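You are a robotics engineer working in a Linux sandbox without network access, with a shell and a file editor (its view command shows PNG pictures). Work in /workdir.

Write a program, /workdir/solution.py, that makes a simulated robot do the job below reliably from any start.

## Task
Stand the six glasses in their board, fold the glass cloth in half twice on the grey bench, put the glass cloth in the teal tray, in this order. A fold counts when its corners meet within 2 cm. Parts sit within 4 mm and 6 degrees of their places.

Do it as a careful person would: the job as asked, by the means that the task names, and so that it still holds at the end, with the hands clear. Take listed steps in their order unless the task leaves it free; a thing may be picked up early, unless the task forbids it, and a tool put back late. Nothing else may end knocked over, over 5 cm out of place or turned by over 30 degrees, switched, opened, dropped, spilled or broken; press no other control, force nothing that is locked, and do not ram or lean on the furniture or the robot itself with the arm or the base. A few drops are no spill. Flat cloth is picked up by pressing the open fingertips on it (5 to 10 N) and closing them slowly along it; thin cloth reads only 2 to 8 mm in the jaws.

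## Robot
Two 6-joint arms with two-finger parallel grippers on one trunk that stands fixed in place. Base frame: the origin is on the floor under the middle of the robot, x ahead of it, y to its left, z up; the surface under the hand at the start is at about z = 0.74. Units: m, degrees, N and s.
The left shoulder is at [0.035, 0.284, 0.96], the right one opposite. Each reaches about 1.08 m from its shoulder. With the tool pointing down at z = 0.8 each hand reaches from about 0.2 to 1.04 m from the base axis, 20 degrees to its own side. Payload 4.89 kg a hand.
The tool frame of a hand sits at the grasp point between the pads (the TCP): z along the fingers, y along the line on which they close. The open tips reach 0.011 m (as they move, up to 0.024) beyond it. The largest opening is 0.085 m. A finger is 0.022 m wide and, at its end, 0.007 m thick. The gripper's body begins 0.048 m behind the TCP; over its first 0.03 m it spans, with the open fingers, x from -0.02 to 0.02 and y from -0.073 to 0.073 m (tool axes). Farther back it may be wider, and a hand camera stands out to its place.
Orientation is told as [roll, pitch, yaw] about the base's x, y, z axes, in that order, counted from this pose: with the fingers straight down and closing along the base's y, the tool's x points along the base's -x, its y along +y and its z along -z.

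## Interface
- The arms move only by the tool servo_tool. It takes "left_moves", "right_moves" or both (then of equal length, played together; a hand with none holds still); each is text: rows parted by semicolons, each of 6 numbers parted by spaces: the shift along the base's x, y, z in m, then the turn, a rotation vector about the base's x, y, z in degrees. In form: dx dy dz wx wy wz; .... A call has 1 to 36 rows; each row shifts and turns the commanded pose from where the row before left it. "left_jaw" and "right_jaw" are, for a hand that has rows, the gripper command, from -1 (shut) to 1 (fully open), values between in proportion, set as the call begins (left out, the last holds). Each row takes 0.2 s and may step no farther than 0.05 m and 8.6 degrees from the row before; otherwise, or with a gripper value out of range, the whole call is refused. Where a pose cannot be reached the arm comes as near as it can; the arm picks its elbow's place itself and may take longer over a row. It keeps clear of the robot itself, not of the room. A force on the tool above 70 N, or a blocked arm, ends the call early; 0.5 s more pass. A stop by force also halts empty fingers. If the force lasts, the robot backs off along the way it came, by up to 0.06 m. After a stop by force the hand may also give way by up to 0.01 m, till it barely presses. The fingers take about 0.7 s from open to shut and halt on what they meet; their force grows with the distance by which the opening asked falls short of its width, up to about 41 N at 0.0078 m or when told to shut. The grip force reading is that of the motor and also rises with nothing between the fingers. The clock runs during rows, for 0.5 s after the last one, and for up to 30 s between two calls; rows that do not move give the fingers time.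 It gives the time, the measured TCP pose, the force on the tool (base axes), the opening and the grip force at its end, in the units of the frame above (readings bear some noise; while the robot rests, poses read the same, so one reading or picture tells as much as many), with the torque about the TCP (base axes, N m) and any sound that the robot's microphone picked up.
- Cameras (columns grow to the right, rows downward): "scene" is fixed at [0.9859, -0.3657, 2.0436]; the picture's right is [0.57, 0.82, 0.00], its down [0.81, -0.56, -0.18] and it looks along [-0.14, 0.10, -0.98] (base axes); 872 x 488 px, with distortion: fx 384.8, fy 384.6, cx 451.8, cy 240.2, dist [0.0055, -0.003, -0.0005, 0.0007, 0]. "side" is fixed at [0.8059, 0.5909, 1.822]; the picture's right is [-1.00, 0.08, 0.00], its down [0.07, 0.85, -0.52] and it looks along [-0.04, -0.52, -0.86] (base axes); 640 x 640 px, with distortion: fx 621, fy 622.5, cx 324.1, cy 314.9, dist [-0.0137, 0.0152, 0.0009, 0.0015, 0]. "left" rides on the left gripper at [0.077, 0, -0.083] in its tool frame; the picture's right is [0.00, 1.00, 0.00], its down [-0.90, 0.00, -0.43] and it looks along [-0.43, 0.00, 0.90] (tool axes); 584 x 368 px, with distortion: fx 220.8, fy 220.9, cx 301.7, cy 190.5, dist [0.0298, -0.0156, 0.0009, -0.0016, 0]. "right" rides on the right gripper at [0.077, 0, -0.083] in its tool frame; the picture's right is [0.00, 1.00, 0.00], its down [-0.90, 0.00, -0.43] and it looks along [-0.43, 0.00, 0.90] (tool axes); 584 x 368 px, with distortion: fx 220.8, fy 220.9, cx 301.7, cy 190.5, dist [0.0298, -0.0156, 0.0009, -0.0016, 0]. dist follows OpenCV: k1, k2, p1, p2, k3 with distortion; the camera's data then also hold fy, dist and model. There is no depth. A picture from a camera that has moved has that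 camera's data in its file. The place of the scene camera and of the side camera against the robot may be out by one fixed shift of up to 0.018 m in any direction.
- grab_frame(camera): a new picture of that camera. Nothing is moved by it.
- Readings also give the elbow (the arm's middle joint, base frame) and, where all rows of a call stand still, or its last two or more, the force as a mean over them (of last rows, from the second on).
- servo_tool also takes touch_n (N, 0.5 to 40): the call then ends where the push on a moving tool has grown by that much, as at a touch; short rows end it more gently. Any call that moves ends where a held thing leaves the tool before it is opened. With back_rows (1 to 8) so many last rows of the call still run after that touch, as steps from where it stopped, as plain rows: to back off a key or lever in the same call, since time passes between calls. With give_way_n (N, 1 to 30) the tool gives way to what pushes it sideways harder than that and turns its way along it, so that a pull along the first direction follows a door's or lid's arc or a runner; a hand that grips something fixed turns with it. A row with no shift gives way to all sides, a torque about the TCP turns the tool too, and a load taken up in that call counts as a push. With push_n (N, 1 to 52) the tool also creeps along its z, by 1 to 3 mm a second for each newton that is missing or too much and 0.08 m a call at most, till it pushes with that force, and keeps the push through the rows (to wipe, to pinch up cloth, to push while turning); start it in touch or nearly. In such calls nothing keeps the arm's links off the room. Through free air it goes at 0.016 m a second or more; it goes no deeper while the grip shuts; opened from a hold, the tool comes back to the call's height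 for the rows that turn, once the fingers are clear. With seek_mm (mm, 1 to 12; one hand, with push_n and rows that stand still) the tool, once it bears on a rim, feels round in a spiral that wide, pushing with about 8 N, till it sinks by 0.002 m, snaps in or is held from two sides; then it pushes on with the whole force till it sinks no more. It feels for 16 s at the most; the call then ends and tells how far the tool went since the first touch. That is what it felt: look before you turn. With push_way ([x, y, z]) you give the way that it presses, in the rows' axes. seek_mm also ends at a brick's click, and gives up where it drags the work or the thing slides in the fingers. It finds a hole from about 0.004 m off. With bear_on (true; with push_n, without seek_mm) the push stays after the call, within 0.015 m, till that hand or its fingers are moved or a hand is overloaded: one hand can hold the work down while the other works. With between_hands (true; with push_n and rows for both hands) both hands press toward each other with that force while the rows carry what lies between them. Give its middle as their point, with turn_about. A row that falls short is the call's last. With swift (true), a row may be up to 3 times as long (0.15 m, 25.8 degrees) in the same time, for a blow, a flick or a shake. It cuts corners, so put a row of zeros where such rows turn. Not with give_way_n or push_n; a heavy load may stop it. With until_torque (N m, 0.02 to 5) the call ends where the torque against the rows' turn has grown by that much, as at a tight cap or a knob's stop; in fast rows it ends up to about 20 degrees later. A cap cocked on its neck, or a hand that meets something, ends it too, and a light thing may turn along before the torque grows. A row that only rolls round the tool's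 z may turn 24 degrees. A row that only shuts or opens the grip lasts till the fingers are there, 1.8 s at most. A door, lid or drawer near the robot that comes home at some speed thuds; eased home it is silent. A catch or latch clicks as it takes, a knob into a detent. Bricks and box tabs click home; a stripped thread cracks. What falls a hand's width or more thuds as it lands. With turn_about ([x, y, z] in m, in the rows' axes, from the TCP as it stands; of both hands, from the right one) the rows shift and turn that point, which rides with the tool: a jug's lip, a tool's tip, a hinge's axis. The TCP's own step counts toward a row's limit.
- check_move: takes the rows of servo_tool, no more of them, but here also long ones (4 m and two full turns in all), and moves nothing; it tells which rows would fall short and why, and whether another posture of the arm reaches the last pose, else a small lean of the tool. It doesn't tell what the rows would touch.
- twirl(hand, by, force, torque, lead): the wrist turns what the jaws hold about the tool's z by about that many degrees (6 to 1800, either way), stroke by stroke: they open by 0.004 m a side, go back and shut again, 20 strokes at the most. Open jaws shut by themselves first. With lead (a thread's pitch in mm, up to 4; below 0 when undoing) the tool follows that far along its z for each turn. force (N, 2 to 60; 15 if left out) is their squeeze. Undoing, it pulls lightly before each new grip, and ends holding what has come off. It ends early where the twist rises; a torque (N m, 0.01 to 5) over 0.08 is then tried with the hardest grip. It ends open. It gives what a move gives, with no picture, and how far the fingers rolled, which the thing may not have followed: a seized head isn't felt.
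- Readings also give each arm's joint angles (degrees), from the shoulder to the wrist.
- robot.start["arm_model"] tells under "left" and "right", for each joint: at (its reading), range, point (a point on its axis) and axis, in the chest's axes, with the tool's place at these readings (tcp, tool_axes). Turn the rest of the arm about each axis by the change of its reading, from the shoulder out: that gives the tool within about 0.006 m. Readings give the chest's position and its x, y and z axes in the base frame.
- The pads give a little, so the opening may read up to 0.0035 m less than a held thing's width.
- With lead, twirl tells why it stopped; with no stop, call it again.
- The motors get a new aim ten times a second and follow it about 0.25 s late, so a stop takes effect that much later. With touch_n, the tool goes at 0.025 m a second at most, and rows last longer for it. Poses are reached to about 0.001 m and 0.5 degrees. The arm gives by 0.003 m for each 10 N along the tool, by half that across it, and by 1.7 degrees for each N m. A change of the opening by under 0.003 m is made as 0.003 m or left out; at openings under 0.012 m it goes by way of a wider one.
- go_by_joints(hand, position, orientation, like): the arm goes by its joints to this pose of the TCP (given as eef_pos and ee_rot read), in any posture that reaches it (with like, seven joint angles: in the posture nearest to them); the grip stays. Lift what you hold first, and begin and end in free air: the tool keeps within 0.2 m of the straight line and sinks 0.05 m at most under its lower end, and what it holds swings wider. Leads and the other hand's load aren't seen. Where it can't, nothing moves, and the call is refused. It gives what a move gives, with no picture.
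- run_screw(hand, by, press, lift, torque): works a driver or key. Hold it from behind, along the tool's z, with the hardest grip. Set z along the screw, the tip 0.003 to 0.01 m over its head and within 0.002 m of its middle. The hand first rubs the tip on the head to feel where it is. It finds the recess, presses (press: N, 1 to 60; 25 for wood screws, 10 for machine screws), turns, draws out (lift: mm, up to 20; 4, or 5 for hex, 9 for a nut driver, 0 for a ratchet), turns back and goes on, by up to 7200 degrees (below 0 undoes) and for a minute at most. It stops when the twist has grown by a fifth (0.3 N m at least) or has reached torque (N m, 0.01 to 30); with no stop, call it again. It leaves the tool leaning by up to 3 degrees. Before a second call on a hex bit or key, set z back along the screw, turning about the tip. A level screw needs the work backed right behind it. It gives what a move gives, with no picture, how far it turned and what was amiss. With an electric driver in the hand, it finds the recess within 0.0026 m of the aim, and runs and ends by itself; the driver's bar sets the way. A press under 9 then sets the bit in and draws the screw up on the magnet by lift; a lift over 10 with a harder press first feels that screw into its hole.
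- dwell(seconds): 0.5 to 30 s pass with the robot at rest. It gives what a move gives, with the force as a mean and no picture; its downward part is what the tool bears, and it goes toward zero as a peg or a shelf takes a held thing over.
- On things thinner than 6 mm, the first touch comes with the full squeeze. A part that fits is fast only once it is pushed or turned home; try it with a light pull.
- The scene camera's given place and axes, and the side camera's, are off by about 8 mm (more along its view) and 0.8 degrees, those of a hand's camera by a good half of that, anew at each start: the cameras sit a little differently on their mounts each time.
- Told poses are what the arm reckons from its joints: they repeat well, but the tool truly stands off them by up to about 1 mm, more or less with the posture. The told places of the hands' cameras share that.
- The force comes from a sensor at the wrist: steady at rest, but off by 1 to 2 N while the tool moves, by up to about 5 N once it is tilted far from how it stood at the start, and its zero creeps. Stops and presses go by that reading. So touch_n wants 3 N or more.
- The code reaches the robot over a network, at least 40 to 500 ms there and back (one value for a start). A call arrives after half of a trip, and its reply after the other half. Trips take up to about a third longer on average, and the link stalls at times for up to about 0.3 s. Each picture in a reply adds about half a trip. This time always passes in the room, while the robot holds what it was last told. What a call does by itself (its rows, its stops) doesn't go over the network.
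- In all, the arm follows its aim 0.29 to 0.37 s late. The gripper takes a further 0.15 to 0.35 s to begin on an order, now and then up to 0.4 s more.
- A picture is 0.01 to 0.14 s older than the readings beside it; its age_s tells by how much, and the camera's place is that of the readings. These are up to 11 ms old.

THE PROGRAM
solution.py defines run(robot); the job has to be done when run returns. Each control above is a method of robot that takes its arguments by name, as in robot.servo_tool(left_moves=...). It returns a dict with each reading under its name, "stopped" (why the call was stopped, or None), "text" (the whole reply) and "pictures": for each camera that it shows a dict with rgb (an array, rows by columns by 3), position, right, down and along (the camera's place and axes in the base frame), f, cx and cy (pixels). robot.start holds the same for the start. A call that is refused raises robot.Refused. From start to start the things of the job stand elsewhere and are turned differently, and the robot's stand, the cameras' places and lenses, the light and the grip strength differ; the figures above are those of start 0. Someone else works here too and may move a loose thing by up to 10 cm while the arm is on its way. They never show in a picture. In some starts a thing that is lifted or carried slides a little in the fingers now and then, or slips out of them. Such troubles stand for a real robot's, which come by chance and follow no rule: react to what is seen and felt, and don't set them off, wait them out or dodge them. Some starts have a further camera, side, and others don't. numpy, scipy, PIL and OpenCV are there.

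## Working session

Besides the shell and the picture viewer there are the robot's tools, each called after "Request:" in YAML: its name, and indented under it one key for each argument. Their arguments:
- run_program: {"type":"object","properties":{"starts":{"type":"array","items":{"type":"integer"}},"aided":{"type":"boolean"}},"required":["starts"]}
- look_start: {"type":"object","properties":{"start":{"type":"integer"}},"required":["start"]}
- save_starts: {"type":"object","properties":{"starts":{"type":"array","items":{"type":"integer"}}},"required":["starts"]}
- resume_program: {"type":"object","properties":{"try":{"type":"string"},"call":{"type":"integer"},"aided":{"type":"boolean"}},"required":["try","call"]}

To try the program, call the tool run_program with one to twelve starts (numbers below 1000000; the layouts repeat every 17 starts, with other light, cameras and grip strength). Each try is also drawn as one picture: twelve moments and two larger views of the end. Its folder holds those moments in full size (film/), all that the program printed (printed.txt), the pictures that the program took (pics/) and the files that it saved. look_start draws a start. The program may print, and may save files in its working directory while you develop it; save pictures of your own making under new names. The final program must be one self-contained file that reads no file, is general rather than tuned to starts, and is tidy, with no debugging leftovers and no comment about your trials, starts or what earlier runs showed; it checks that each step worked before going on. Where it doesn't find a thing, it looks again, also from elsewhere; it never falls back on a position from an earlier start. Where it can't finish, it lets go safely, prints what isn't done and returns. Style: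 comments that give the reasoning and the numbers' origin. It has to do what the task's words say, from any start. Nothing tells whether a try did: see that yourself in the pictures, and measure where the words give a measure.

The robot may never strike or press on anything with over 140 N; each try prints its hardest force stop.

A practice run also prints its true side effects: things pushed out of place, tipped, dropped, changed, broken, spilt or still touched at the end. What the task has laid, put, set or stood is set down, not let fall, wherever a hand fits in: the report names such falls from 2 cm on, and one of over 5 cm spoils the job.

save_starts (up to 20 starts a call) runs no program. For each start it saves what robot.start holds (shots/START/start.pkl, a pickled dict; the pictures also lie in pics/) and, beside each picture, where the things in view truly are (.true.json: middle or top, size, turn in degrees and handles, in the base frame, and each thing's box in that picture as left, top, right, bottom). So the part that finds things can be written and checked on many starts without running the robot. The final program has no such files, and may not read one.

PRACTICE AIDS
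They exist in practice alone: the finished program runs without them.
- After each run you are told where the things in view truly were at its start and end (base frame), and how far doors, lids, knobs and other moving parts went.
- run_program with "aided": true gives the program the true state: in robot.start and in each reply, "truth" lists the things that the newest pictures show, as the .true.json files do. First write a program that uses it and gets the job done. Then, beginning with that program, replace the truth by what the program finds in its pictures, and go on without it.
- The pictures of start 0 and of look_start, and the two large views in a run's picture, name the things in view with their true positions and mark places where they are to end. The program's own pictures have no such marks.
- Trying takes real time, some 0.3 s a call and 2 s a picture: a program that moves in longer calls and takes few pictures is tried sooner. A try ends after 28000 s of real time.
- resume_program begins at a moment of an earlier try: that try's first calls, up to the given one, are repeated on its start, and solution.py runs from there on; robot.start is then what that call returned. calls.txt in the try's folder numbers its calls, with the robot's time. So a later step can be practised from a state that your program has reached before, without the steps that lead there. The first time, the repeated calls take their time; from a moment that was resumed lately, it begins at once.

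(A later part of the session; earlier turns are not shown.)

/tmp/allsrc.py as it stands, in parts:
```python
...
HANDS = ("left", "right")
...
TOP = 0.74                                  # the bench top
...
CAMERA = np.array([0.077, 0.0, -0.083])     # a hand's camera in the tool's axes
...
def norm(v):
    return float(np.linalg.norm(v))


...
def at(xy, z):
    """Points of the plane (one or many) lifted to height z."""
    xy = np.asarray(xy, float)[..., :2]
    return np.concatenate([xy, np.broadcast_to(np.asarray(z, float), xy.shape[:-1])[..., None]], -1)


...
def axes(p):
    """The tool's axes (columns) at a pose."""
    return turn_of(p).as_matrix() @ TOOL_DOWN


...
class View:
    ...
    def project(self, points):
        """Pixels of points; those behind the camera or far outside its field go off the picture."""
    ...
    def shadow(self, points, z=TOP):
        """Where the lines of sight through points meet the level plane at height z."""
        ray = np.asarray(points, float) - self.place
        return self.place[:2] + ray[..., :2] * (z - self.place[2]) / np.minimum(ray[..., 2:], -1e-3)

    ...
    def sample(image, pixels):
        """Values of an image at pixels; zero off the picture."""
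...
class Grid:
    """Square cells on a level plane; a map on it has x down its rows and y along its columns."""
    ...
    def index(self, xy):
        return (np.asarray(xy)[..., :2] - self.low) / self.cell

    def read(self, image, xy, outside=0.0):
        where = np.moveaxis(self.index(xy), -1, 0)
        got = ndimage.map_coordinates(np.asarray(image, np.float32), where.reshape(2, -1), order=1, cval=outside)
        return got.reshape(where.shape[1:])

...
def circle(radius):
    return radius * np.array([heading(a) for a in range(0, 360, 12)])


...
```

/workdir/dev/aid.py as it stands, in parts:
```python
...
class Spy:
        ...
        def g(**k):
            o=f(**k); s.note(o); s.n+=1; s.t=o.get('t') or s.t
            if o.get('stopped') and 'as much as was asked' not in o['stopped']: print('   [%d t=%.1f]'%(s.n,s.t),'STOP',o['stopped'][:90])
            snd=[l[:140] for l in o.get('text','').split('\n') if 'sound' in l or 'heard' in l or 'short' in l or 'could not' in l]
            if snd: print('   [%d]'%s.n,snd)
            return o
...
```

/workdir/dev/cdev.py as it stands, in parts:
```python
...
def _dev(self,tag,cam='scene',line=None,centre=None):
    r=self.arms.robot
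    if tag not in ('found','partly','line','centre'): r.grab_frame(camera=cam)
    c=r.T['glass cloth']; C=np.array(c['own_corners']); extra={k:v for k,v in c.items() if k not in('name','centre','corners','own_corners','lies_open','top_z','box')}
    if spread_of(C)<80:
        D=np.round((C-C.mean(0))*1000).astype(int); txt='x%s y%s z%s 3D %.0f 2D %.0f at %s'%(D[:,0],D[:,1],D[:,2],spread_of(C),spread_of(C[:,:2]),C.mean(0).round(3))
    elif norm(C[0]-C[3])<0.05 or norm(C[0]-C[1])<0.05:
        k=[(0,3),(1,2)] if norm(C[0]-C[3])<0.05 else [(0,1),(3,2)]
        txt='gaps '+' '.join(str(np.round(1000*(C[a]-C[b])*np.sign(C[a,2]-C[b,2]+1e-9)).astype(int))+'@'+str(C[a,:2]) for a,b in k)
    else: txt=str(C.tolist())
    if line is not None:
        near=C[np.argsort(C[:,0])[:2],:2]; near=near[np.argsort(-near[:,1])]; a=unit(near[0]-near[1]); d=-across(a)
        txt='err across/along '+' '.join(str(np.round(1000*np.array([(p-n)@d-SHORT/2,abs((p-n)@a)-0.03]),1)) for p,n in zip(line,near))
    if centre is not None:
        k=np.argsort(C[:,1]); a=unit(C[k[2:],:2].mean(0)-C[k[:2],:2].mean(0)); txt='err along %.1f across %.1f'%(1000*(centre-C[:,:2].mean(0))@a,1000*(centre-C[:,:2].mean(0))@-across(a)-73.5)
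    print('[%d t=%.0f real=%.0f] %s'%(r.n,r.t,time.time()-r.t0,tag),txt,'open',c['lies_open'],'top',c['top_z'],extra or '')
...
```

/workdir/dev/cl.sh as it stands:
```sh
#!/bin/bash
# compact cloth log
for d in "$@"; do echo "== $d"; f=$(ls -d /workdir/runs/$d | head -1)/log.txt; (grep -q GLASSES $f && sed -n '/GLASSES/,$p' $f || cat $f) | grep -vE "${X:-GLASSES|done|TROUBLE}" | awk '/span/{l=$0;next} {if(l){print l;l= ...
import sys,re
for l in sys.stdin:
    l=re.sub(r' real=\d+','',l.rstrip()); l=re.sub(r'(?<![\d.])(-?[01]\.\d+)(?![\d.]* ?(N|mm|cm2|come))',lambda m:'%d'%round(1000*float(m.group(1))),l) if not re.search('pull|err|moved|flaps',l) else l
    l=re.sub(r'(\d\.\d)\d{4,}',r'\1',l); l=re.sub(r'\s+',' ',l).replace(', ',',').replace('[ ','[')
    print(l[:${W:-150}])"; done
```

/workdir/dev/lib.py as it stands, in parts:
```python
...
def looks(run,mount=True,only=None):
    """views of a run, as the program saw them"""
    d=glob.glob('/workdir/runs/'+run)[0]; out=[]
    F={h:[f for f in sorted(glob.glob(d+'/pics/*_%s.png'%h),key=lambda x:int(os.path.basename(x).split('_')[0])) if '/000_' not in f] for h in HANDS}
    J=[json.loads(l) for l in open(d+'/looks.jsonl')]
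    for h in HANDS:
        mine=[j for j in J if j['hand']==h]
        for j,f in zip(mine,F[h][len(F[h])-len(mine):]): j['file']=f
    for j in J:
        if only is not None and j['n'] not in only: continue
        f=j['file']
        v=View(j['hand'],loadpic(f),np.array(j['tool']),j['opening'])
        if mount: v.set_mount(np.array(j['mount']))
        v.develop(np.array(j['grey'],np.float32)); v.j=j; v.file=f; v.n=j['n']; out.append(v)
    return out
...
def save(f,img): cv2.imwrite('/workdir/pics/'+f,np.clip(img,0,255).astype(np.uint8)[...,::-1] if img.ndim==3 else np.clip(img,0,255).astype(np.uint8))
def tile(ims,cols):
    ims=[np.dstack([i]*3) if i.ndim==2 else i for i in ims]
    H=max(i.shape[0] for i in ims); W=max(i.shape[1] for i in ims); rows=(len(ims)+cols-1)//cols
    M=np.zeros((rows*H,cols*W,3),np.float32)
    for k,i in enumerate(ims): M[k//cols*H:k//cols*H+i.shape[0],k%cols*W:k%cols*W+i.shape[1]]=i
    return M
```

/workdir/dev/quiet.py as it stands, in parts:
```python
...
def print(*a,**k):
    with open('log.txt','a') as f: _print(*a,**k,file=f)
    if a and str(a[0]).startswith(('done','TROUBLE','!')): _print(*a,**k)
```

```bash
cd /workdir; ls runs/046_start36/pics | grep png | sed -n '/^11[0-9]/p' | tr '\n' ' '; ls runs/046_start18/pics | grep png | sed -n '/^12[0-9]/p' | tr '\n' ' '; tail -3 runs/046_start36/looks.jsonl | cut -c1-100
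```

```text
114_left.png 116_left.png 126_left.png 128_left.png {"n": 177, "t": 268.4, "hand": "right", "tool": [0.8741, -0.2821, 1.0989, 4.099814907522616, 0.10724
{"n": 179, "t": 271.2, "hand": "left", "tool": [0.9984, 0.24, 1.0466, 25.553241335706623, -7.3515988
{"n": 180, "t": 271.2, "hand": "right", "tool": [0.9737, -0.1842, 1.0865, 24.76865802945153, 9.44603
```

```bash
cd /workdir; python3 - <<'E'
import json
J=[json.loads(l) for l in open('runs/046_start36/looks.jsonl')]
print([(j['n'],j['hand']) for j in J if 100<j['n']<130])
E
ls runs/046_start36/pics | grep png | awk -F_ '$1>60 && $1<85' | tr '\n' ' '; cat dev/state.py | cut -c1-300
```

```text
[(104, 'left'), (106, 'left'), (108, 'left'), (110, 'left'), (111, 'right'), (113, 'left'), (114, 'right'), (116, 'left'), (117, 'right'), (119, 'left'), (120, 'right'), (122, 'left'), (123, 'right'), (125, 'left'), (126, 'right'), (128, 'left'), (129, 'right')]
063_left.png 070_left.png 073_left.png 078_left.png STATE={'040_start4': {'mount': {'left': [-0.0003581273354466503, -0.00047593608336193963, -0.0026022611144497112, -0.012038907591521373, 0.000246433884564145, 0.0028616630744563837], 'right': [-0.001, 0.0063, 0.0043, -0.0032, -0.0073, 0.0122]}, 'grey': {'left': [0.9592448472976685, 0.996894955635070
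```

```bash
cd /workdir; cat > /tmp/a.py <<'E'
exec(open('dev/lib.py').read())
V=looks('046_start36',only=[110,111,113,114,116,117])
save('a.png',tile([cv2.resize(v.rgb,(500,315)) for v in V],3))
E
python3 /tmp/a.py; grep -n -m3 -E "calibrated|^0\." runs/046_start36/log.txt; sed -n 1,8p runs/046_start36/log.txt | cut -c1-150
```

```text
3:calibrated right [  0.7142  -0.3154 -22.7446  -0.0005   0.0013  -0.0106   0.002    0.0085   0.0088] 0.9414575866188769
4:calibrated left [  0.8336   0.3415 -22.5445   0.0016   0.0037   0.0034  -0.0036   0.0015   0.0043] 0.9420152091254753
5:0.43770264862639474 0.6415730398657159 44.1
rectangle 0.82
rectangle 0.64
calibrated right [  0.7142  -0.3154 -22.7446  -0.0005   0.0013  -0.0106   0.002    0.0085   0.0088] 0.9414575866188769
calibrated left [  0.8336   0.3415 -22.5445   0.0016   0.0037   0.0034  -0.0036   0.0015   0.0043] 0.9420152091254753
0.43770264862639474 0.6415730398657159 44.1
rectangle 0.86
  hole 0 0.81 0.26 6.1  hole 1 0.75 0.21 4.1  hole 2 0.65 0.27 4.1  hole 3 0.64 0.31 5.0  hole 4 0.61 0.21 3.7  hole 5 0.56 0.34 8.0  covered 0.19 sha
  spot [0.4998 0.4625] 1.00  spot [0.715  0.1941] 0.91  spot [0.5094 0.3311] 0.89  spot [0.5874 0.4581] 0.85  spot [0.5933 0.5616] 0.83  spot [0.5145 
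```

View /workdir/pics/a.png

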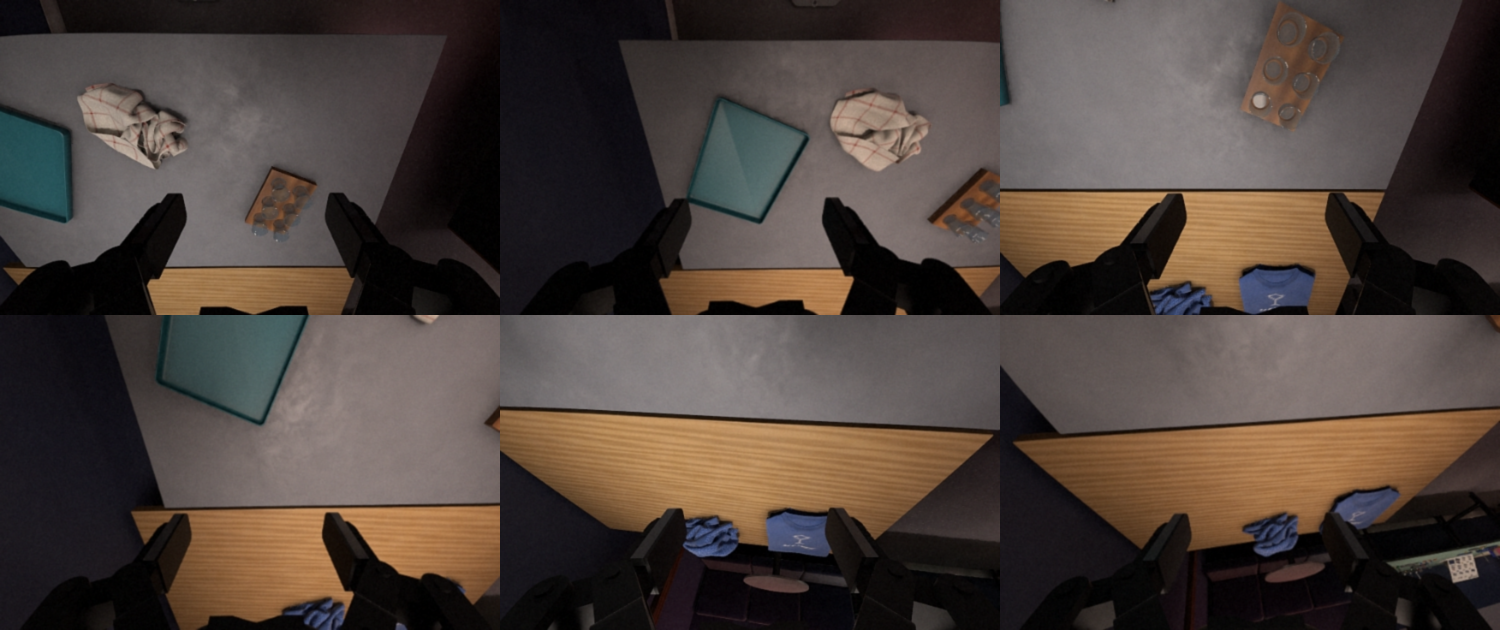

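```bash
cd /workdir; for s in 49 37 50 38 34 40 48; do echo "== $s"; W=190 bash dev/cl.sh 046_start$s | sed -n '/line err/,$p' | grep -vE "moved\?|close|round|lines|line err" | sed -E 's/open [0-9.]+ top [0-9.]+//' | head -19 | cut -c1-140; done
```

```text
== 49
 left aim 5.5 right aim -9.0 pinch w35 left 2.4 mm 7.0 N true [-133 68] moved [18 -16] right 2.4 mm 7.8 N true [-94 132] moved [13 -18]
[238 t=438] hung gaps [11 -3 1]@[784 429] [20 -3 9]@[770 -5] 
 lane y 130 inside 60 room 53 slant 0
[242 t=448] drawn gaps [1 2 2]@[641 347] [2 3 4]@[644 -87] 
[247 t=456] found gaps [1 2 2]@[641 347] [2 3 4]@[644 -87] 
 oversize [5. 4. 5. 5. 5. 5. 7. 5. 7.] [7. 6. 7. 7. 7. 7. 5. 4. 4. 2. 2. 2. 4. 5. 4.]
[248 t=460] centre err along -0.3 across -5.4 
 right aim -1.0 pinch w45 right 3.2 mm 8.5 N true [-201 -199 199 202] moved [17 16 -18 -17]
[259 t=477] hung x[-7 2 4 1] y[4 3 2 -10] z[2 -1 -3 2] 3D 16 2D 16 at [661 121 767] 
 lane y 167 inside 50 room 89 slant 0
[263 t=490] drawn x[-4 -1 1 2] y[-10 -7 7 9] z[2 0 -1 -2] 3D 20 2D 20 at [633 107 743] 
[268 t=500] found x[-4 0 2 3] y[-9 -7 8 9] z[2 0 -1 -2] 3D 20 2D 19 at [640 109 743] 
 oversize [13. 11. 10. 10. 11. 9. 12. 10. 12.] [5. 7. 10. 10. 11. 13. 14. 16. 16. 19. 19. 21. 19. 21. 22.]
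 retaken 2.0 mm
[276 t=511] retaken x[-1 -2 1 2] y[-9 -7 8 8] z[2 0 -1 -2] 3D 19 2D 18 at [637 110 743] 
[278 t=519] at rim x[-10 -7 7 9] y[-5 1 3 2] z[3 0 -1 -2] 3D 21 2D 20 at [567 -96 743] 
[280 t=524] laid x[3 -5 0 2] y[-9 -4 6 6] z[4 1 -1 -3] 3D 17 2D 15 at [721 -312 748] 
[285 t=532] found x[3 -5 0 2] y[-9 -4 6 6] z[4 1 -1 -3] 3D 17 2D 15 at [721 -312 748] 
 oversize [11. 11. 13. 14. 17. 17. 17. 15. 12.] [5. 8. 8. 10. 11. 11. 13. 13. 13. 13. 16. 16. 17. 17. 20.]
== 37
 left aim 2.5 right aim -2.0 pinch w35 left 2.4 mm 7.5 N true [-130 73] moved [17 -14] right 3.6 mm 7.8 N true [-117 127] moved [13 -18]
[278 t=483] hung gaps [11 -6 9]@[732 -174] [34 -10 6]@[738 255] 
 lane y -20 inside 60 room 50 slant 0
[282 t=492] drawn gaps [1 6 2]@[592 -241] [0 3 1]@[589 195] 
[287 t=501] found gaps [1 6 2]@[592 -241] [0 3 1]@[589 195] 
 oversize [5. 7. 8. 7. 8. 8. 10. 10. 10.] [9. 7. 7. 7. 7. 5. 5. 5. 5. 5. 5. 4. 4. 4. 4.]
[288 t=504] centre err along -1.8 across -6.4 
 right aim 4.5 pinch w45 right 4.0 mm 8.1 N true [-207 -201 198 202] moved [16 16 -15 -14]
[298 t=520] hung x[10 -1 -21 12] y[-3 -5 7 0] z[-10 7 9 -6] 3D 38 2D 34 at [623 -19 761] 
 lane y 71 inside 50 room 188 slant 0
[302 t=532] drawn x[-6 10 1 -5] y[3 -5 -5 8] z[1 -3 1 1] 3D 20 2D 20 at [574 30 744] 
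[307 t=540] found x[-6 10 1 -5] y[3 -6 -4 8] z[1 -3 2 1] 3D 21 2D 21 at [570 31 744] 
 oversize [11. 10. 8. 9. 11. 14. 14. 14. 15.] [4. 5. 6. 7. 8. 10. 10. 11. 12. 13. 13. 12. 13. 11. 12.]
 retaken 2.0 mm
[315 t=552] retaken x[-7 9 6 -6] y[3 -5 -7 9] z[1 -3 1 1] 3D 21 2D 21 at [576 28 744] 
[317 t=558] at rim x[2 -4 -6 7] y[8 -10 -6 7] z[1 -3 3 0] 3D 20 2D 20 at [937 -129 746] 
[319 t=563] laid x[9 -8 -12 9] y[2 0 0 -3] z[1 -3 2 1] 3D 21 2D 21 at [910 -245 749] 
[324 t=571] partly x[10 -7 -11 10] y[2 0 0 -3] z[1 -3 2 1] 3D 21 2D 21 at [912 -244 749] 
[333 t=582] found x[10 -7 -11 10] y[2 0 0 -3] z[1 -3 2 1] 3D 21 2D 21 at [912 -244 749] 
== 50
 left aim 2.5 right aim -5.5 pinch w35 left 4.0 mm 8.1 N true [-131 68] moved [17 -17] right 2.5 mm 6.8 N true [-82 132] moved [15 -18]
[249 t=451] hung [[693,197,774],[725,162,790],[721,-235,786],[711,-229,774]] 
 lane y -30 inside 60 room 74 slant 0
[253 t=460] drawn gaps [-10 11 6]@[598 194] [2 7 2]@[596 -238] 
[258 t=468] found gaps [-11 9 7]@[596 192] [2 6 2]@[596 -238] 
 oversize [7. 5. 5. 5. 7. 8. 8. 9. 8.] [7. 7. 5. 7. 7. 7. 7. 7. 7. 5. 4. 2. 1. 2. 2.]
[259 t=472] centre err along -0.1 across -7.3 
 right aim -1.5 pinch w45 right 3.6 mm 8.1 N true [-200 -194 196 202] moved [15 15 -16 -19]
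[269 t=484] hung x[-21 12 5 5] y[16 -8 -1 -8] z[4 -2 -6 3] 3D 41 2D 40 at [599 -26 774] 
 lane y -6 inside 44 room 2 slant 0
[273 t=496] drawn x[0 0 -1 1] y[-14 6 -1 10] z[3 1 0 -4] 3D 25 2D 24 at [576 -66 745] 
[278 t=505] found x[1 0 -1 1] y[-14 6 -1 10] z[3 1 1 -4] 3D 25 2D 24 at [577 -66 745] 
 oversize [9. 10. 10. 8. 7. 8. 10. 7. 8.] [10. 9. 10. 11. 11. 12. 13. 13. 13. 13. 16. 19. 17. 17. 17.]
 retaken 3.6 mm
[286 t=516] retaken x[1 0 -1 1] y[-14 6 -1 10] z[3 1 1 -4] 3D 25 2D 24 at [579 -66 745] 
[288 t=524] at rim x[-13 7 1 6] y[2 0 2 -3] z[5 0 0 -6] 3D 23 2D 20 at [869 -301 747] 
[290 t=528] laid x[-4 2 1 0] y[13 -6 0 -6] z[6 0 0 -6] 3D 23 2D 20 at [816 -393 751] 
[295 t=536] found x[-4 2 1 0] y[13 -6 0 -6] z[6 0 0 -6] 3D 23 2D 20 at [816 -393 751] 
 oversize [11. 8. 8. 8. 8. 8. 11. 9. 8.] [7. 7. 8. 7. 9. 10. 12. 12. 12. 11. 14. 18. 18. 18. 19.]
== 38
 left aim 6.0 right aim -8.0 pinch w35 left 2.4 mm 7.8 N true [-132 89] moved [18 -10] right 2.4 mm 8.3 N true [-128 131] moved [17 -18]
[247 t=482] hung gaps [23 -16 13]@[739 155] [-14 6 0]@[704 -278] 
 lane y -60 inside 60 room 55 slant 0
[251 t=492] drawn gaps [1 5 0]@[591 158] [1 7 11]@[594 -274] 
[256 t=501] found gaps [1 5 0]@[591 158] [0 7 12]@[593 -274] 
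 oversize [7. 7. 9. 10. 11. 11. 11. 13. 13.] [8. 8. 5. 5. 5. 4. 4. 4. 2. 4. 4. 5. 5. 5. 5.]
[257 t=506] centre err along -0.1 across -7.9 
 right aim -2.0 pinch w45 right 2.4 mm 8.8 N true [-202 -195 204 199] moved [16 16 -17 -17]
 right aim 0.5 pinch w49 right 7.2 mm 8.7 N true [-199 -191 201 205] moved [18 19 -13 -14]
[275 t=538] hung x[-22 -2 7 17] y[5 1 3 -10] z[3 -4 -7 9] 3D 42 2D 42 at [610 -78 772] 
 lane y -1 inside 50 room 125 slant 0
[279 t=550] drawn x[-3 -2 1 5] y[-16 -13 11 19] z[1 0 0 0] 3D 36 2D 36 at [580 -49 741] 
[284 t=561] found x[-3 -2 1 5] y[-16 -12 11 19] z[1 0 0 0] 3D 36 2D 36 at [581 -48 741] 
 oversize [0. 10. 7. 7. 10. 8. 10. 11. 10.] [5. 6. 7. 10. 11. 13. 15. 16. 18. 21. 24. 26. 30. 30. 14.]
 retaken 3.2 mm
[292 t=574] retaken x[-2 -1 0 4] y[-16 -13 11 19] z[1 0 0 0] 3D 36 2D 36 at [588 -51 741] 
[294 t=581] at rim x[-15 -12 11 17] y[1 -3 4 -1] z[8 -3 -2 -3] 3D 34 2D 32 at [909 -233 744] 
[296 t=586] laid gaps [-3 2 1]@[852 -316] [1 -39 0]@[891 -423] 
[301 t=596] found gaps [-2 2 1]@[856 -314] [3 -39 0]@[896 -422] 
== 34
 left aim 8.0 right aim -7.5 pinch w35 left 2.4 mm 7.2 N true [-133 112] moved [18 -8] right 2.4 mm 6.4 N true [-125 132] moved [11 -18]
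[302 t=545] hung gaps [2 12 9]@[662 -198] [18 4 13]@[639 235] 
 lane y -30 inside 60 room 56 slant 0
[306 t=555] drawn gaps [-2 -9 6]@[547 -247] [-1 -3 5]@[543 186] 
[311 t=563] found gaps [-2 -8 6]@[547 -246] [-1 -3 5]@[543 185] 
 oversize [8. 10. 10. 10. 10. 10. 8. 9. 11.] [8. 8. 7. 5. 5. 5. 7. 8. 7. 7. 5. 5. 5. 5. 7.]
[312 t=566] centre err along -3.4 across -6.2 
 right aim 1.0 pinch w45 right 3.5 mm 7.1 N true [-190 -197 204 200] moved [19 20 -13 -14]
[322 t=582] hung x[-11 10 4 -2] y[-6 -11 1 16] z[1 6 -6 -2] 3D 31 2D 30 at [564 -31 771] 
 lane y 10 inside 50 room 67 slant 0
[326 t=594] drawn x[6 -1 -3 -1] y[-3 8 0 -5] z[-2 -2 -2 8] 3D 16 2D 13 at [533 -58 743] 
[331 t=603] found x[6 -2 -3 -2] y[-3 8 0 -5] z[-2 -2 -2 8] 3D 16 2D 14 at [534 -58 743] 
== 40
 left aim 1.5 right aim 1.0 pinch w35 left 2.3 mm 9.0 N true [-131 73] moved [15 -14] right 2.0 mm 9.3 N true [-86 128] moved [19 -16]
[236 t=439] hung gaps [14 -9 8]@[633 -97] [21 -9 8]@[629 331] 
 lane y 0 inside 60 room 51 slant 0
[240 t=449] drawn gaps [6 -10 0]@[503 -224] [0 4 1]@[492 212] 
[245 t=458] found gaps [6 -11 0]@[503 -224] [0 4 1]@[492 212] 
 oversize [5. 7. 7. 10. 10. 11. 13. 13. 13.] [4. 7. 5. 7. 7. 5. 5. 5. 5. 7. 5. 5. 7. 5. 4.]
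[246 t=461] centre err along -1.4 across -8.6 
 right aim 3.0 pinch w45 right 3.6 mm 7.8 N true [-207 -196 197 201] moved [17 17 -15 -15]
[256 t=478] hung x[19 4 -27 3] y[-7 -9 18 -1] z[-8 9 2 -2] 3D 53 2D 52 at [543 0. 762] 
 lane y 26 inside 50 room 61 slant 0
[260 t=490] drawn x[-6 -1 2 3] y[12 15 -16 -10] z[3 -2 -1 -2] 3D 31 2D 31 at [476 -17 742] 
[265 t=500] found x[-5 0 2 3] y[12 15 -16 -10] z[3 -2 -1 -2] 3D 31 2D 31 at [471 -15 742] 
 oversize [14. 9. 9. 7. 7. 9. 11. 10. 10.] [7. 8. 8. 6. 8. 11. 13. 17. 20. 21. 22. 23. 25. 26. 29.]
 retaken 1.7 mm
[273 t=512] retaken x[-9 -3 10 2] y[14 17 -22 -8] z[4 -2 -2 -2] 3D 41 2D 41 at [476 -19 742] 
!mishap the cloth slipped from the fingers
[283 t=532] found x[14 16 -22 -8] y[7 1 -7 -2] z[4 -1 -1 -1] 3D 39 2D 39 at [456 -177 742] 
 flat? crooked 49 depth 0..0.180 width [0. 0. 0. 108 226 224 231 234 228]
 corner [545 -387] -47
== 48
```

```bash
cd /workdir; ls; ls old* bak* 2>/dev/null | head -30; ls runs | sed 's/_start.*//' | uniq -c | tr '\n' ' '; ls runs/046_start47
```

```text
__pycache__
dev
log.txt
looks.jsonl
old
pics
runs
shots
solution.py
src
start0
old:
cl.py
qg.py
src_v1
      1 002       4 004       1 005       1 006       8 007       1 008       1 009       1 010       1 011       1 012       1 013       1 014       1 015       1 016       1 017       1 018       1 019       1 020       1 021       1 022       1 023       1 024       1 025       1 026       1 027       1 028       1 029       1 030       1 031       1 032       1 033       1 034       1 035       1 036       1 037       6 038       6 039       6 040       4 041       1 042       1 043       1 044      12 045      12 046       1 047 calls.txt
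film
film.png
log.txt
looks.jsonl
pics
printed.txt
solution.py
```

```bash
cd /workdir; for s in 47 49 37 50 38 34 40 25; do f=runs/046_start$s; grep -E "hung x|drawn x|close|found x" $f/log.txt | grep -oE "^\[[0-9]+ |close [0-9]+|hung|drawn|found" | tr '\n' ' '; ls $f/pics | grep scene.png | tail -12 | cut -d_ -f1 | tr '\n' ' '; echo; done
```

```text
[253  hung [257  drawn [262  found close 264 [279  found close 281 224 228 248 252 266 270 274 288 291 295 311 313 
[259  hung [263  drawn [268  found close 270 [285  found close 287 220 224 253 257 271 275 279 294 297 301 317 319 
[298  hung [302  drawn [307  found close 309 [333  found close 335 271 275 294 298 311 315 319 332 335 339 354 356 
[269  hung [273  drawn [278  found close 280 [295  found close 297 242 246 264 268 281 285 289 302 305 309 325 327 
[275  hung [279  drawn [284  found close 286 close 303 246 264 268 282 286 290 304 312 315 319 335 337 
[322  hung [326  drawn [331  found 257 273 294 298 320 324 337 341 345 358 361 365 
[256  hung [260  drawn [265  found close 267 [283  found [311  found 207 226 230 250 254 267 271 275 289 292 296 331 
[282  hung [286  drawn [291  found close 293 [308  found close 310 256 260 280 284 297 301 305 318 321 325 341 343 
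```

```bash
cd /workdir; ls old/src_v1; for r in 036 037 041 042 043 044 045; do for d in runs/${r}_*; do echo "$d $(grep -c . $d/log.txt 2>/dev/null) $(grep -c . $d/printed.txt)"; break; done; done; grep -n "def " runs/045_start*/solution.py | grep "045_start$(ls runs | grep 045 | head -1 | sed 's/.*start//')/" | sed 's/.*solution.py://' | sed -n '/class Cloth\|fold_and/,$p' | head -40
```

```text
10_core.py
20_cam.py
40_glassplan.py
runs/036_start0  6
runs/037_start0  6
runs/041_start1 43 1
runs/042_start12 8 1
runs/043_start12 54 3
runs/044_start12 13 1
runs/045_start17 62 4
```

```bash
cd /workdir; cat runs/036_start0/printed.txt | cut -c1-300; cat runs/037_start0/printed.txt | cut -c1-300;  sed -n '/def fold_across/,/def find/p' runs/045_start17/solution.py | cut -c1-160; grep -n "    def " runs/045_start17/solution.py | sed -n '/fold/,$p' | cut -c1-100 | head -30
```

```text
down       [3] x[ 1  8 -1 -7] y[-3  8  4 -7] z[ 1 -2 -3  4] max 22 top 0.773 [ 0.448 -0.104  0.55 ]
(0.012, 0) [5] x[ 4 -1 -2 -2] y[-1  8 -2 -6] z[-3 -3  2  3] max 15 top 0.767 [ 0.535 -0.115  0.745]
down       [8] x[ 5  7 -2 -9] y[-2  4  2 -4] z[ 0 -3 -2  5] max 20 top 0.840 [ 0.447 -0.111  0.617]
(0.08, 0)  [10] x[ 6 -1 -2 -4] y[-3  4  0  0] z[-5 -3  2  5] max 14 top 0.766 [ 0.543 -0.128  0.746]
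down       [13] x[  5   7   0 -12] y[-4  2  5 -2] z[-1 -4 -1  7] max 23 top 0.777 [ 0.446 -0.116  0.558]
(0.02, 30) [15] x[ 5 -1 -3  0] y[-6  0  4  1] z[-5 -4  3  4] max 15 top 0.769 [ 0.536 -0.125  0.746]
down       [3] x[ 1 -6  0  5] y[ 4  0 -1 -2] z[ 1 -2 -2  2] max 12 top 0.777 [ 0.467 -0.001  0.562]
(0.012, 0) [5] x[-2 -1  2  1] y[ 8  0 -6 -4] z[ 0  1  1 -1] max 15 top 0.780 [ 0.539 -0.003  0.742]
down       [8] x[ -6 -10   1  15] y[ 9 -2 -3 -3] z[ 3  0 -2 -2] max 24 top 0.825 [0.434 0.004 0.609]
(0.06, 0)  [10] x[-4  1  2  3] y[ 4 -1 -2 -2] z[ 3  2 -1 -3] max 11 top 0.783 [ 0.538 -0.002  0.744]
down       [13] x[-4 -5  0 10] y[ 0 -2  6 -4] z[ 2  0  0 -3] max 16 top 0.777 [ 0.462 -0.002  0.564]
(0.02, 30) [15] x[-1  1  2  0] y[ 3 -2  1 -4] z[ 3  2 -2 -3] max 9 top 0.777 [0.54  0.005 0.744]
    def fold_across(self, sheet):
        """Lifts the strip by its middle, turns it square to the bench's edge and lays it down."""
        self.arms.park(["left"])
        self.dev("centre", centre=sheet.centre())  # DEV
        self.pinch({"right": (sheet.centre(), bearing(sheet.deep))}, sheet, PACKET_PINCH, 0.002, 0.003)
        self.carry({"right": raised(self.arms.aim["right"], LONG / 2 + 0.02)}, 0.15)
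        self.dev("hung")  # DEV
        self.draw_on(0.0, LONG / 2 - 0.02, 0.06, SHORT / 4 + 0.03, 30.0)

    def lay_in_tray(self, sheet):
        """Pinches all four layers near the loose corners, so that they keep together, and lays the packet in."""
        arms, bench = self.arms, self.bench
        lead = sheet.along * np.sign(-sheet.along[0])
        aside = across(lead) * np.sign(across(lead) @ self.open_side)
        spot = sheet.middle + (sheet.reach(sheet.middle, lead) - 0.048) * lead
        spot = spot + (sheet.reach(spot, aside) - 0.04) * aside
        yaw = nearest_turn(bearing(lead) - 90, 90.0)
        self.pinch({"right": (spot, yaw)}, sheet, PACKET_PINCH, 0.004, 0.0075)
        hang = LONG / 2 - 0.042
        p = arms.aim["right"]
        self.carry({"right": [shifted(p, -0.06 * lead, 0.1), shifted(p, -0.1 * lead, hang + 0.06)]}, 0.15)
        self.dev("up")  # DEV
        way = heading(wrap(bench.tray[2], 180.0))
        yaw = nearest_turn(bearing(way) - 90, -90.0)
        end = bench.tray[:2] + 0.067 * way + ((spot - sheet.middle) @ across(lead)) * across(way)
        track = [(-0.2, hang + 0.01, 0), (-0.136, hang - 0.016, 0), (-0.111, hang - 0.035, 0), (-0.05, 0.059, 40), (0.0, 0.008, 40)]
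        poses = [self.tips("right", end + s * way, 0.011 + z, yaw, roll * way) for s, z, roll in track]
        self.carry({"right": [raised(poses[0], 0.04), poses[0]]}, 0.15)
        self.dev("ready")  # DEV
        self.carry({"right": poses[1:]}, 0.1, 1)
        self.dev("laid")  # DEV
        self.carry({"right": self.tips("right", end, 0.021, yaw)}, 0.1, 1)
        arms.grip({"right": 0.068}, wait=3)
        self.holding = []
        arms.go({"right": raised(arms.aim["right"], 0.08)}, speed=0.08)
        arms.resync()

    # ------------------------------------------------------------ seeing

    def find(self):
1267:    def fold_twice(self):
1285:    def spread(self):
1299:    def fold_on_diagonal(self, sheet):
1335:    def spread_by(self, sheet, edge):
1341:    def fold_along(self, line):
1349:    def fold_across(self, sheet):
1358:    def lay_in_tray(self, sheet):
1388:    def find(self):
1418:    def check_unmoved(self, sheet, hands):
1424:    def room(self):
1430:    def lane(self, half_width, depth):
1440:    def is_clear(self, p, opening):
1449:    def tips(self, hand, xy, height, yaw, lean=(0.0, 0.0)):
1456:    def pinch_pose(self, hand, spot, yaw, opening=CORNER_PINCH, height=0.0):
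1466:    def pinch(self, spots, sheet, opening=CORNER_PINCH, height=0.0, least=THINNEST):
1496:    def pinch_pair(self, spots, sheet, opening=CORNER_PINCH):
1501:    def holds(self, hand):
1504:    def carry(self, ways, speed, ramp=3):
1509:    def fingertips(self, hand):
1513:    def hang_taut(self, yaws, least, most):
1519:        def apart(span):
1522:        def pull():
1538:    def draw_on(self, span, hang, margin, half_width, roll=0.0):
1547:        def poses(depth, height=0.0):
1552:        def through(*places):
1555:        def fits(depth):
1577:    def let_go(self, forward):
1590:    def set_down(self):
1616:    def __init__(s,r):
1618:    def note(s,o):
```

```bash
cd /workdir; for d in runs/045_* runs/044_* runs/043_*; do echo "== $d"; W=150 bash dev/cl.sh $(basename $d) | grep -E " x\[|mishap" | sed -E 's/open [0-9.]+ top [0-9.]+//' | cut -c1-110 | head -7; done
```

```text
== runs/045_start17
!mishap there is no room to pinch the cloth
!mishap stopped in row 18 (right hand): the held thing left the tool; the commanded pose is now the measured o
== runs/045_start18
== runs/045_start19
!mishap the hands do not hold the corners that they should
!mishap the hands do not hold the corners that they should
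== runs/045_start20
!mishap the hands do not hold the corners that they should
!mishap the hands do not hold the corners that they should
== runs/045_start22
!mishap the hands do not hold the corners that they should
!mishap the cloth slipped from the fingers
== runs/045_start23
!mishap the hands do not hold the corners that they should
!mishap there is no room to pinch the cloth
== runs/045_start25
== runs/045_start26
!mishap the hands do not hold the corners that they should
!mishap there is no room to pinch the cloth
== runs/045_start28
== runs/045_start30
!mishap the second fold is askew
!mishap the hands do not hold the corners that they should
== runs/045_start31
!mishap the cloth does not lie open
[334 t=648] hung x[2 0 -18 17] y[-4 -9 17 -3] z[3 10 2 -15] 3D 44 2D 40 at [565 -20 781] 
[338 t=661] drawn x[8 6 7 -19] y[-3 -3 -26 32] z[2 -1 1 -1] 3D 64 2D 64 at [548 -86 742] 
[343 t=670] found x[7 6 6 -19] y[-3 -3 -26 32] z[2 -1 1 -1] 3D 63 2D 63 at [548 -86 742] 
== runs/045_start33
!mishap the hands do not hold the corners that they should
!mishap the hands do not hold the corners that they should
== runs/044_start12
== runs/043_start12
!mishap the second fold is askew
```

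```bash
cd /workdir; cat > /tmp/a.py <<'E'
exec(open('dev/lib.py').read())
ims=[]
for s,n in ((47,264),(49,270),(37,309),(50,280),(38,286),(40,267),(25,293)):
    V=looks('046_start%d'%s,only=[n]); v=V[0]
    c=[t for t in v.j['truth'] if t['name']=='glass cloth'][0]; C=np.array(c['own_corners'])
    m=np.array(c['centre'][:2]); g=Grid(m-(0.15,0.13),m+(0.15,0.13),0.0007)
    im=v.sample(v.rgb,v.project(at(g.xy,TOP+0.007))); im=np.ascontiguousarray(im*(200/np.percentile(im,99)))
    for k,p in enumerate(C):
        q=g.index(v.shadow(p,TOP+0.007))[::-1].astype(int); cv2.circle(im,tuple(int(x) for x in q),3,[(255,0,0),(0,255,0),(0,0,255),(255,255,0)][np.argsort(np.argsort(C[:,2]))[k]],-1)
    cv2.putText(im,str(s),(5,20),0,0.7,(255,255,0),2); ims.append(im)
save('a.png',tile(ims,4))
E
python3 /tmp/a.py
```

```text
(no output)
```

View /workdir/pics/a.png

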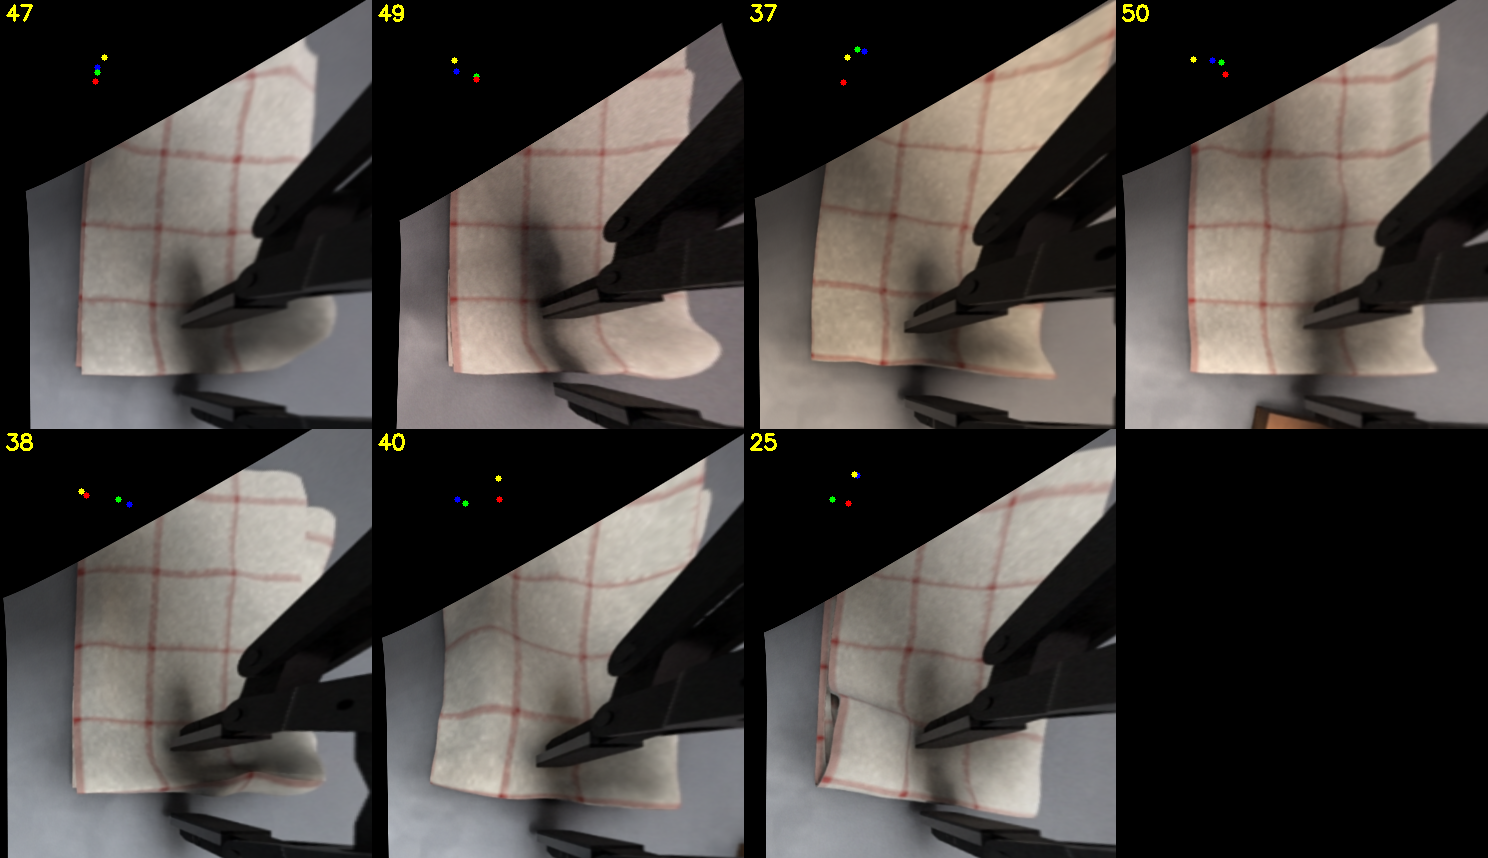

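```bash
cd /workdir; python3 - <<'E'
import re
s=open('dev/lib.py').read()
old=s[s.index("    for h in HANDS:\n        mine="):s.index("    for j in J:\n        if only")]
new='''    for h in HANDS:
        P=np.array([json.load(open(f[:-4]+'.json'))['position'] for f in F[h]]); k=0
        for j in [j for j in J if j['hand']==h]:
            t=np.array(j['tool']); c=t[:3]+axes(t)@CAMERA
            while k<len(P)-1 and norm(P[k]-c)>0.014: k+=1
            j['file']=F[h][k]; k=min(k+1,len(P)-1)
'''
open('dev/lib.py','w').write(s.replace(old,new))
E
cat > /tmp/a.py <<'E'
exec(open('dev/lib.py').read())
ims=[]
for s,n in ((47,262),(49,268),(37,307),(50,278),(38,284),(40,265),(25,291),(34,331)):
    V=looks('046_start%d'%s,only=[n]); v=V[0]
    c=[t for t in v.j['truth'] if t['name']=='glass cloth'][0]; C=np.array(c['own_corners'])
    m=np.array(c['centre'][:2]); g=Grid(m-(0.15,0.13),m+(0.15,0.13),0.0007)
    im=v.sample(v.rgb,v.project(at(g.xy,TOP+0.007))); im=np.ascontiguousarray(im*(220/np.percentile(im,99)))
    for k,p in enumerate(C):
        q=g.index(v.shadow(p,TOP+0.007))[::-1].astype(int); cv2.circle(im,tuple(int(x) for x in q),3,[(255,0,0),(0,255,0),(0,0,255),(255,255,0)][np.argsort(np.argsort(C[:,2]))[k]],-1)
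    cv2.putText(im,str(s),(5,20),0,0.7,(255,255,0),2); ims.append(im)
save('a.png',tile(ims,4))
E
python3 /tmp/a.py
```

```text
(no output)
```

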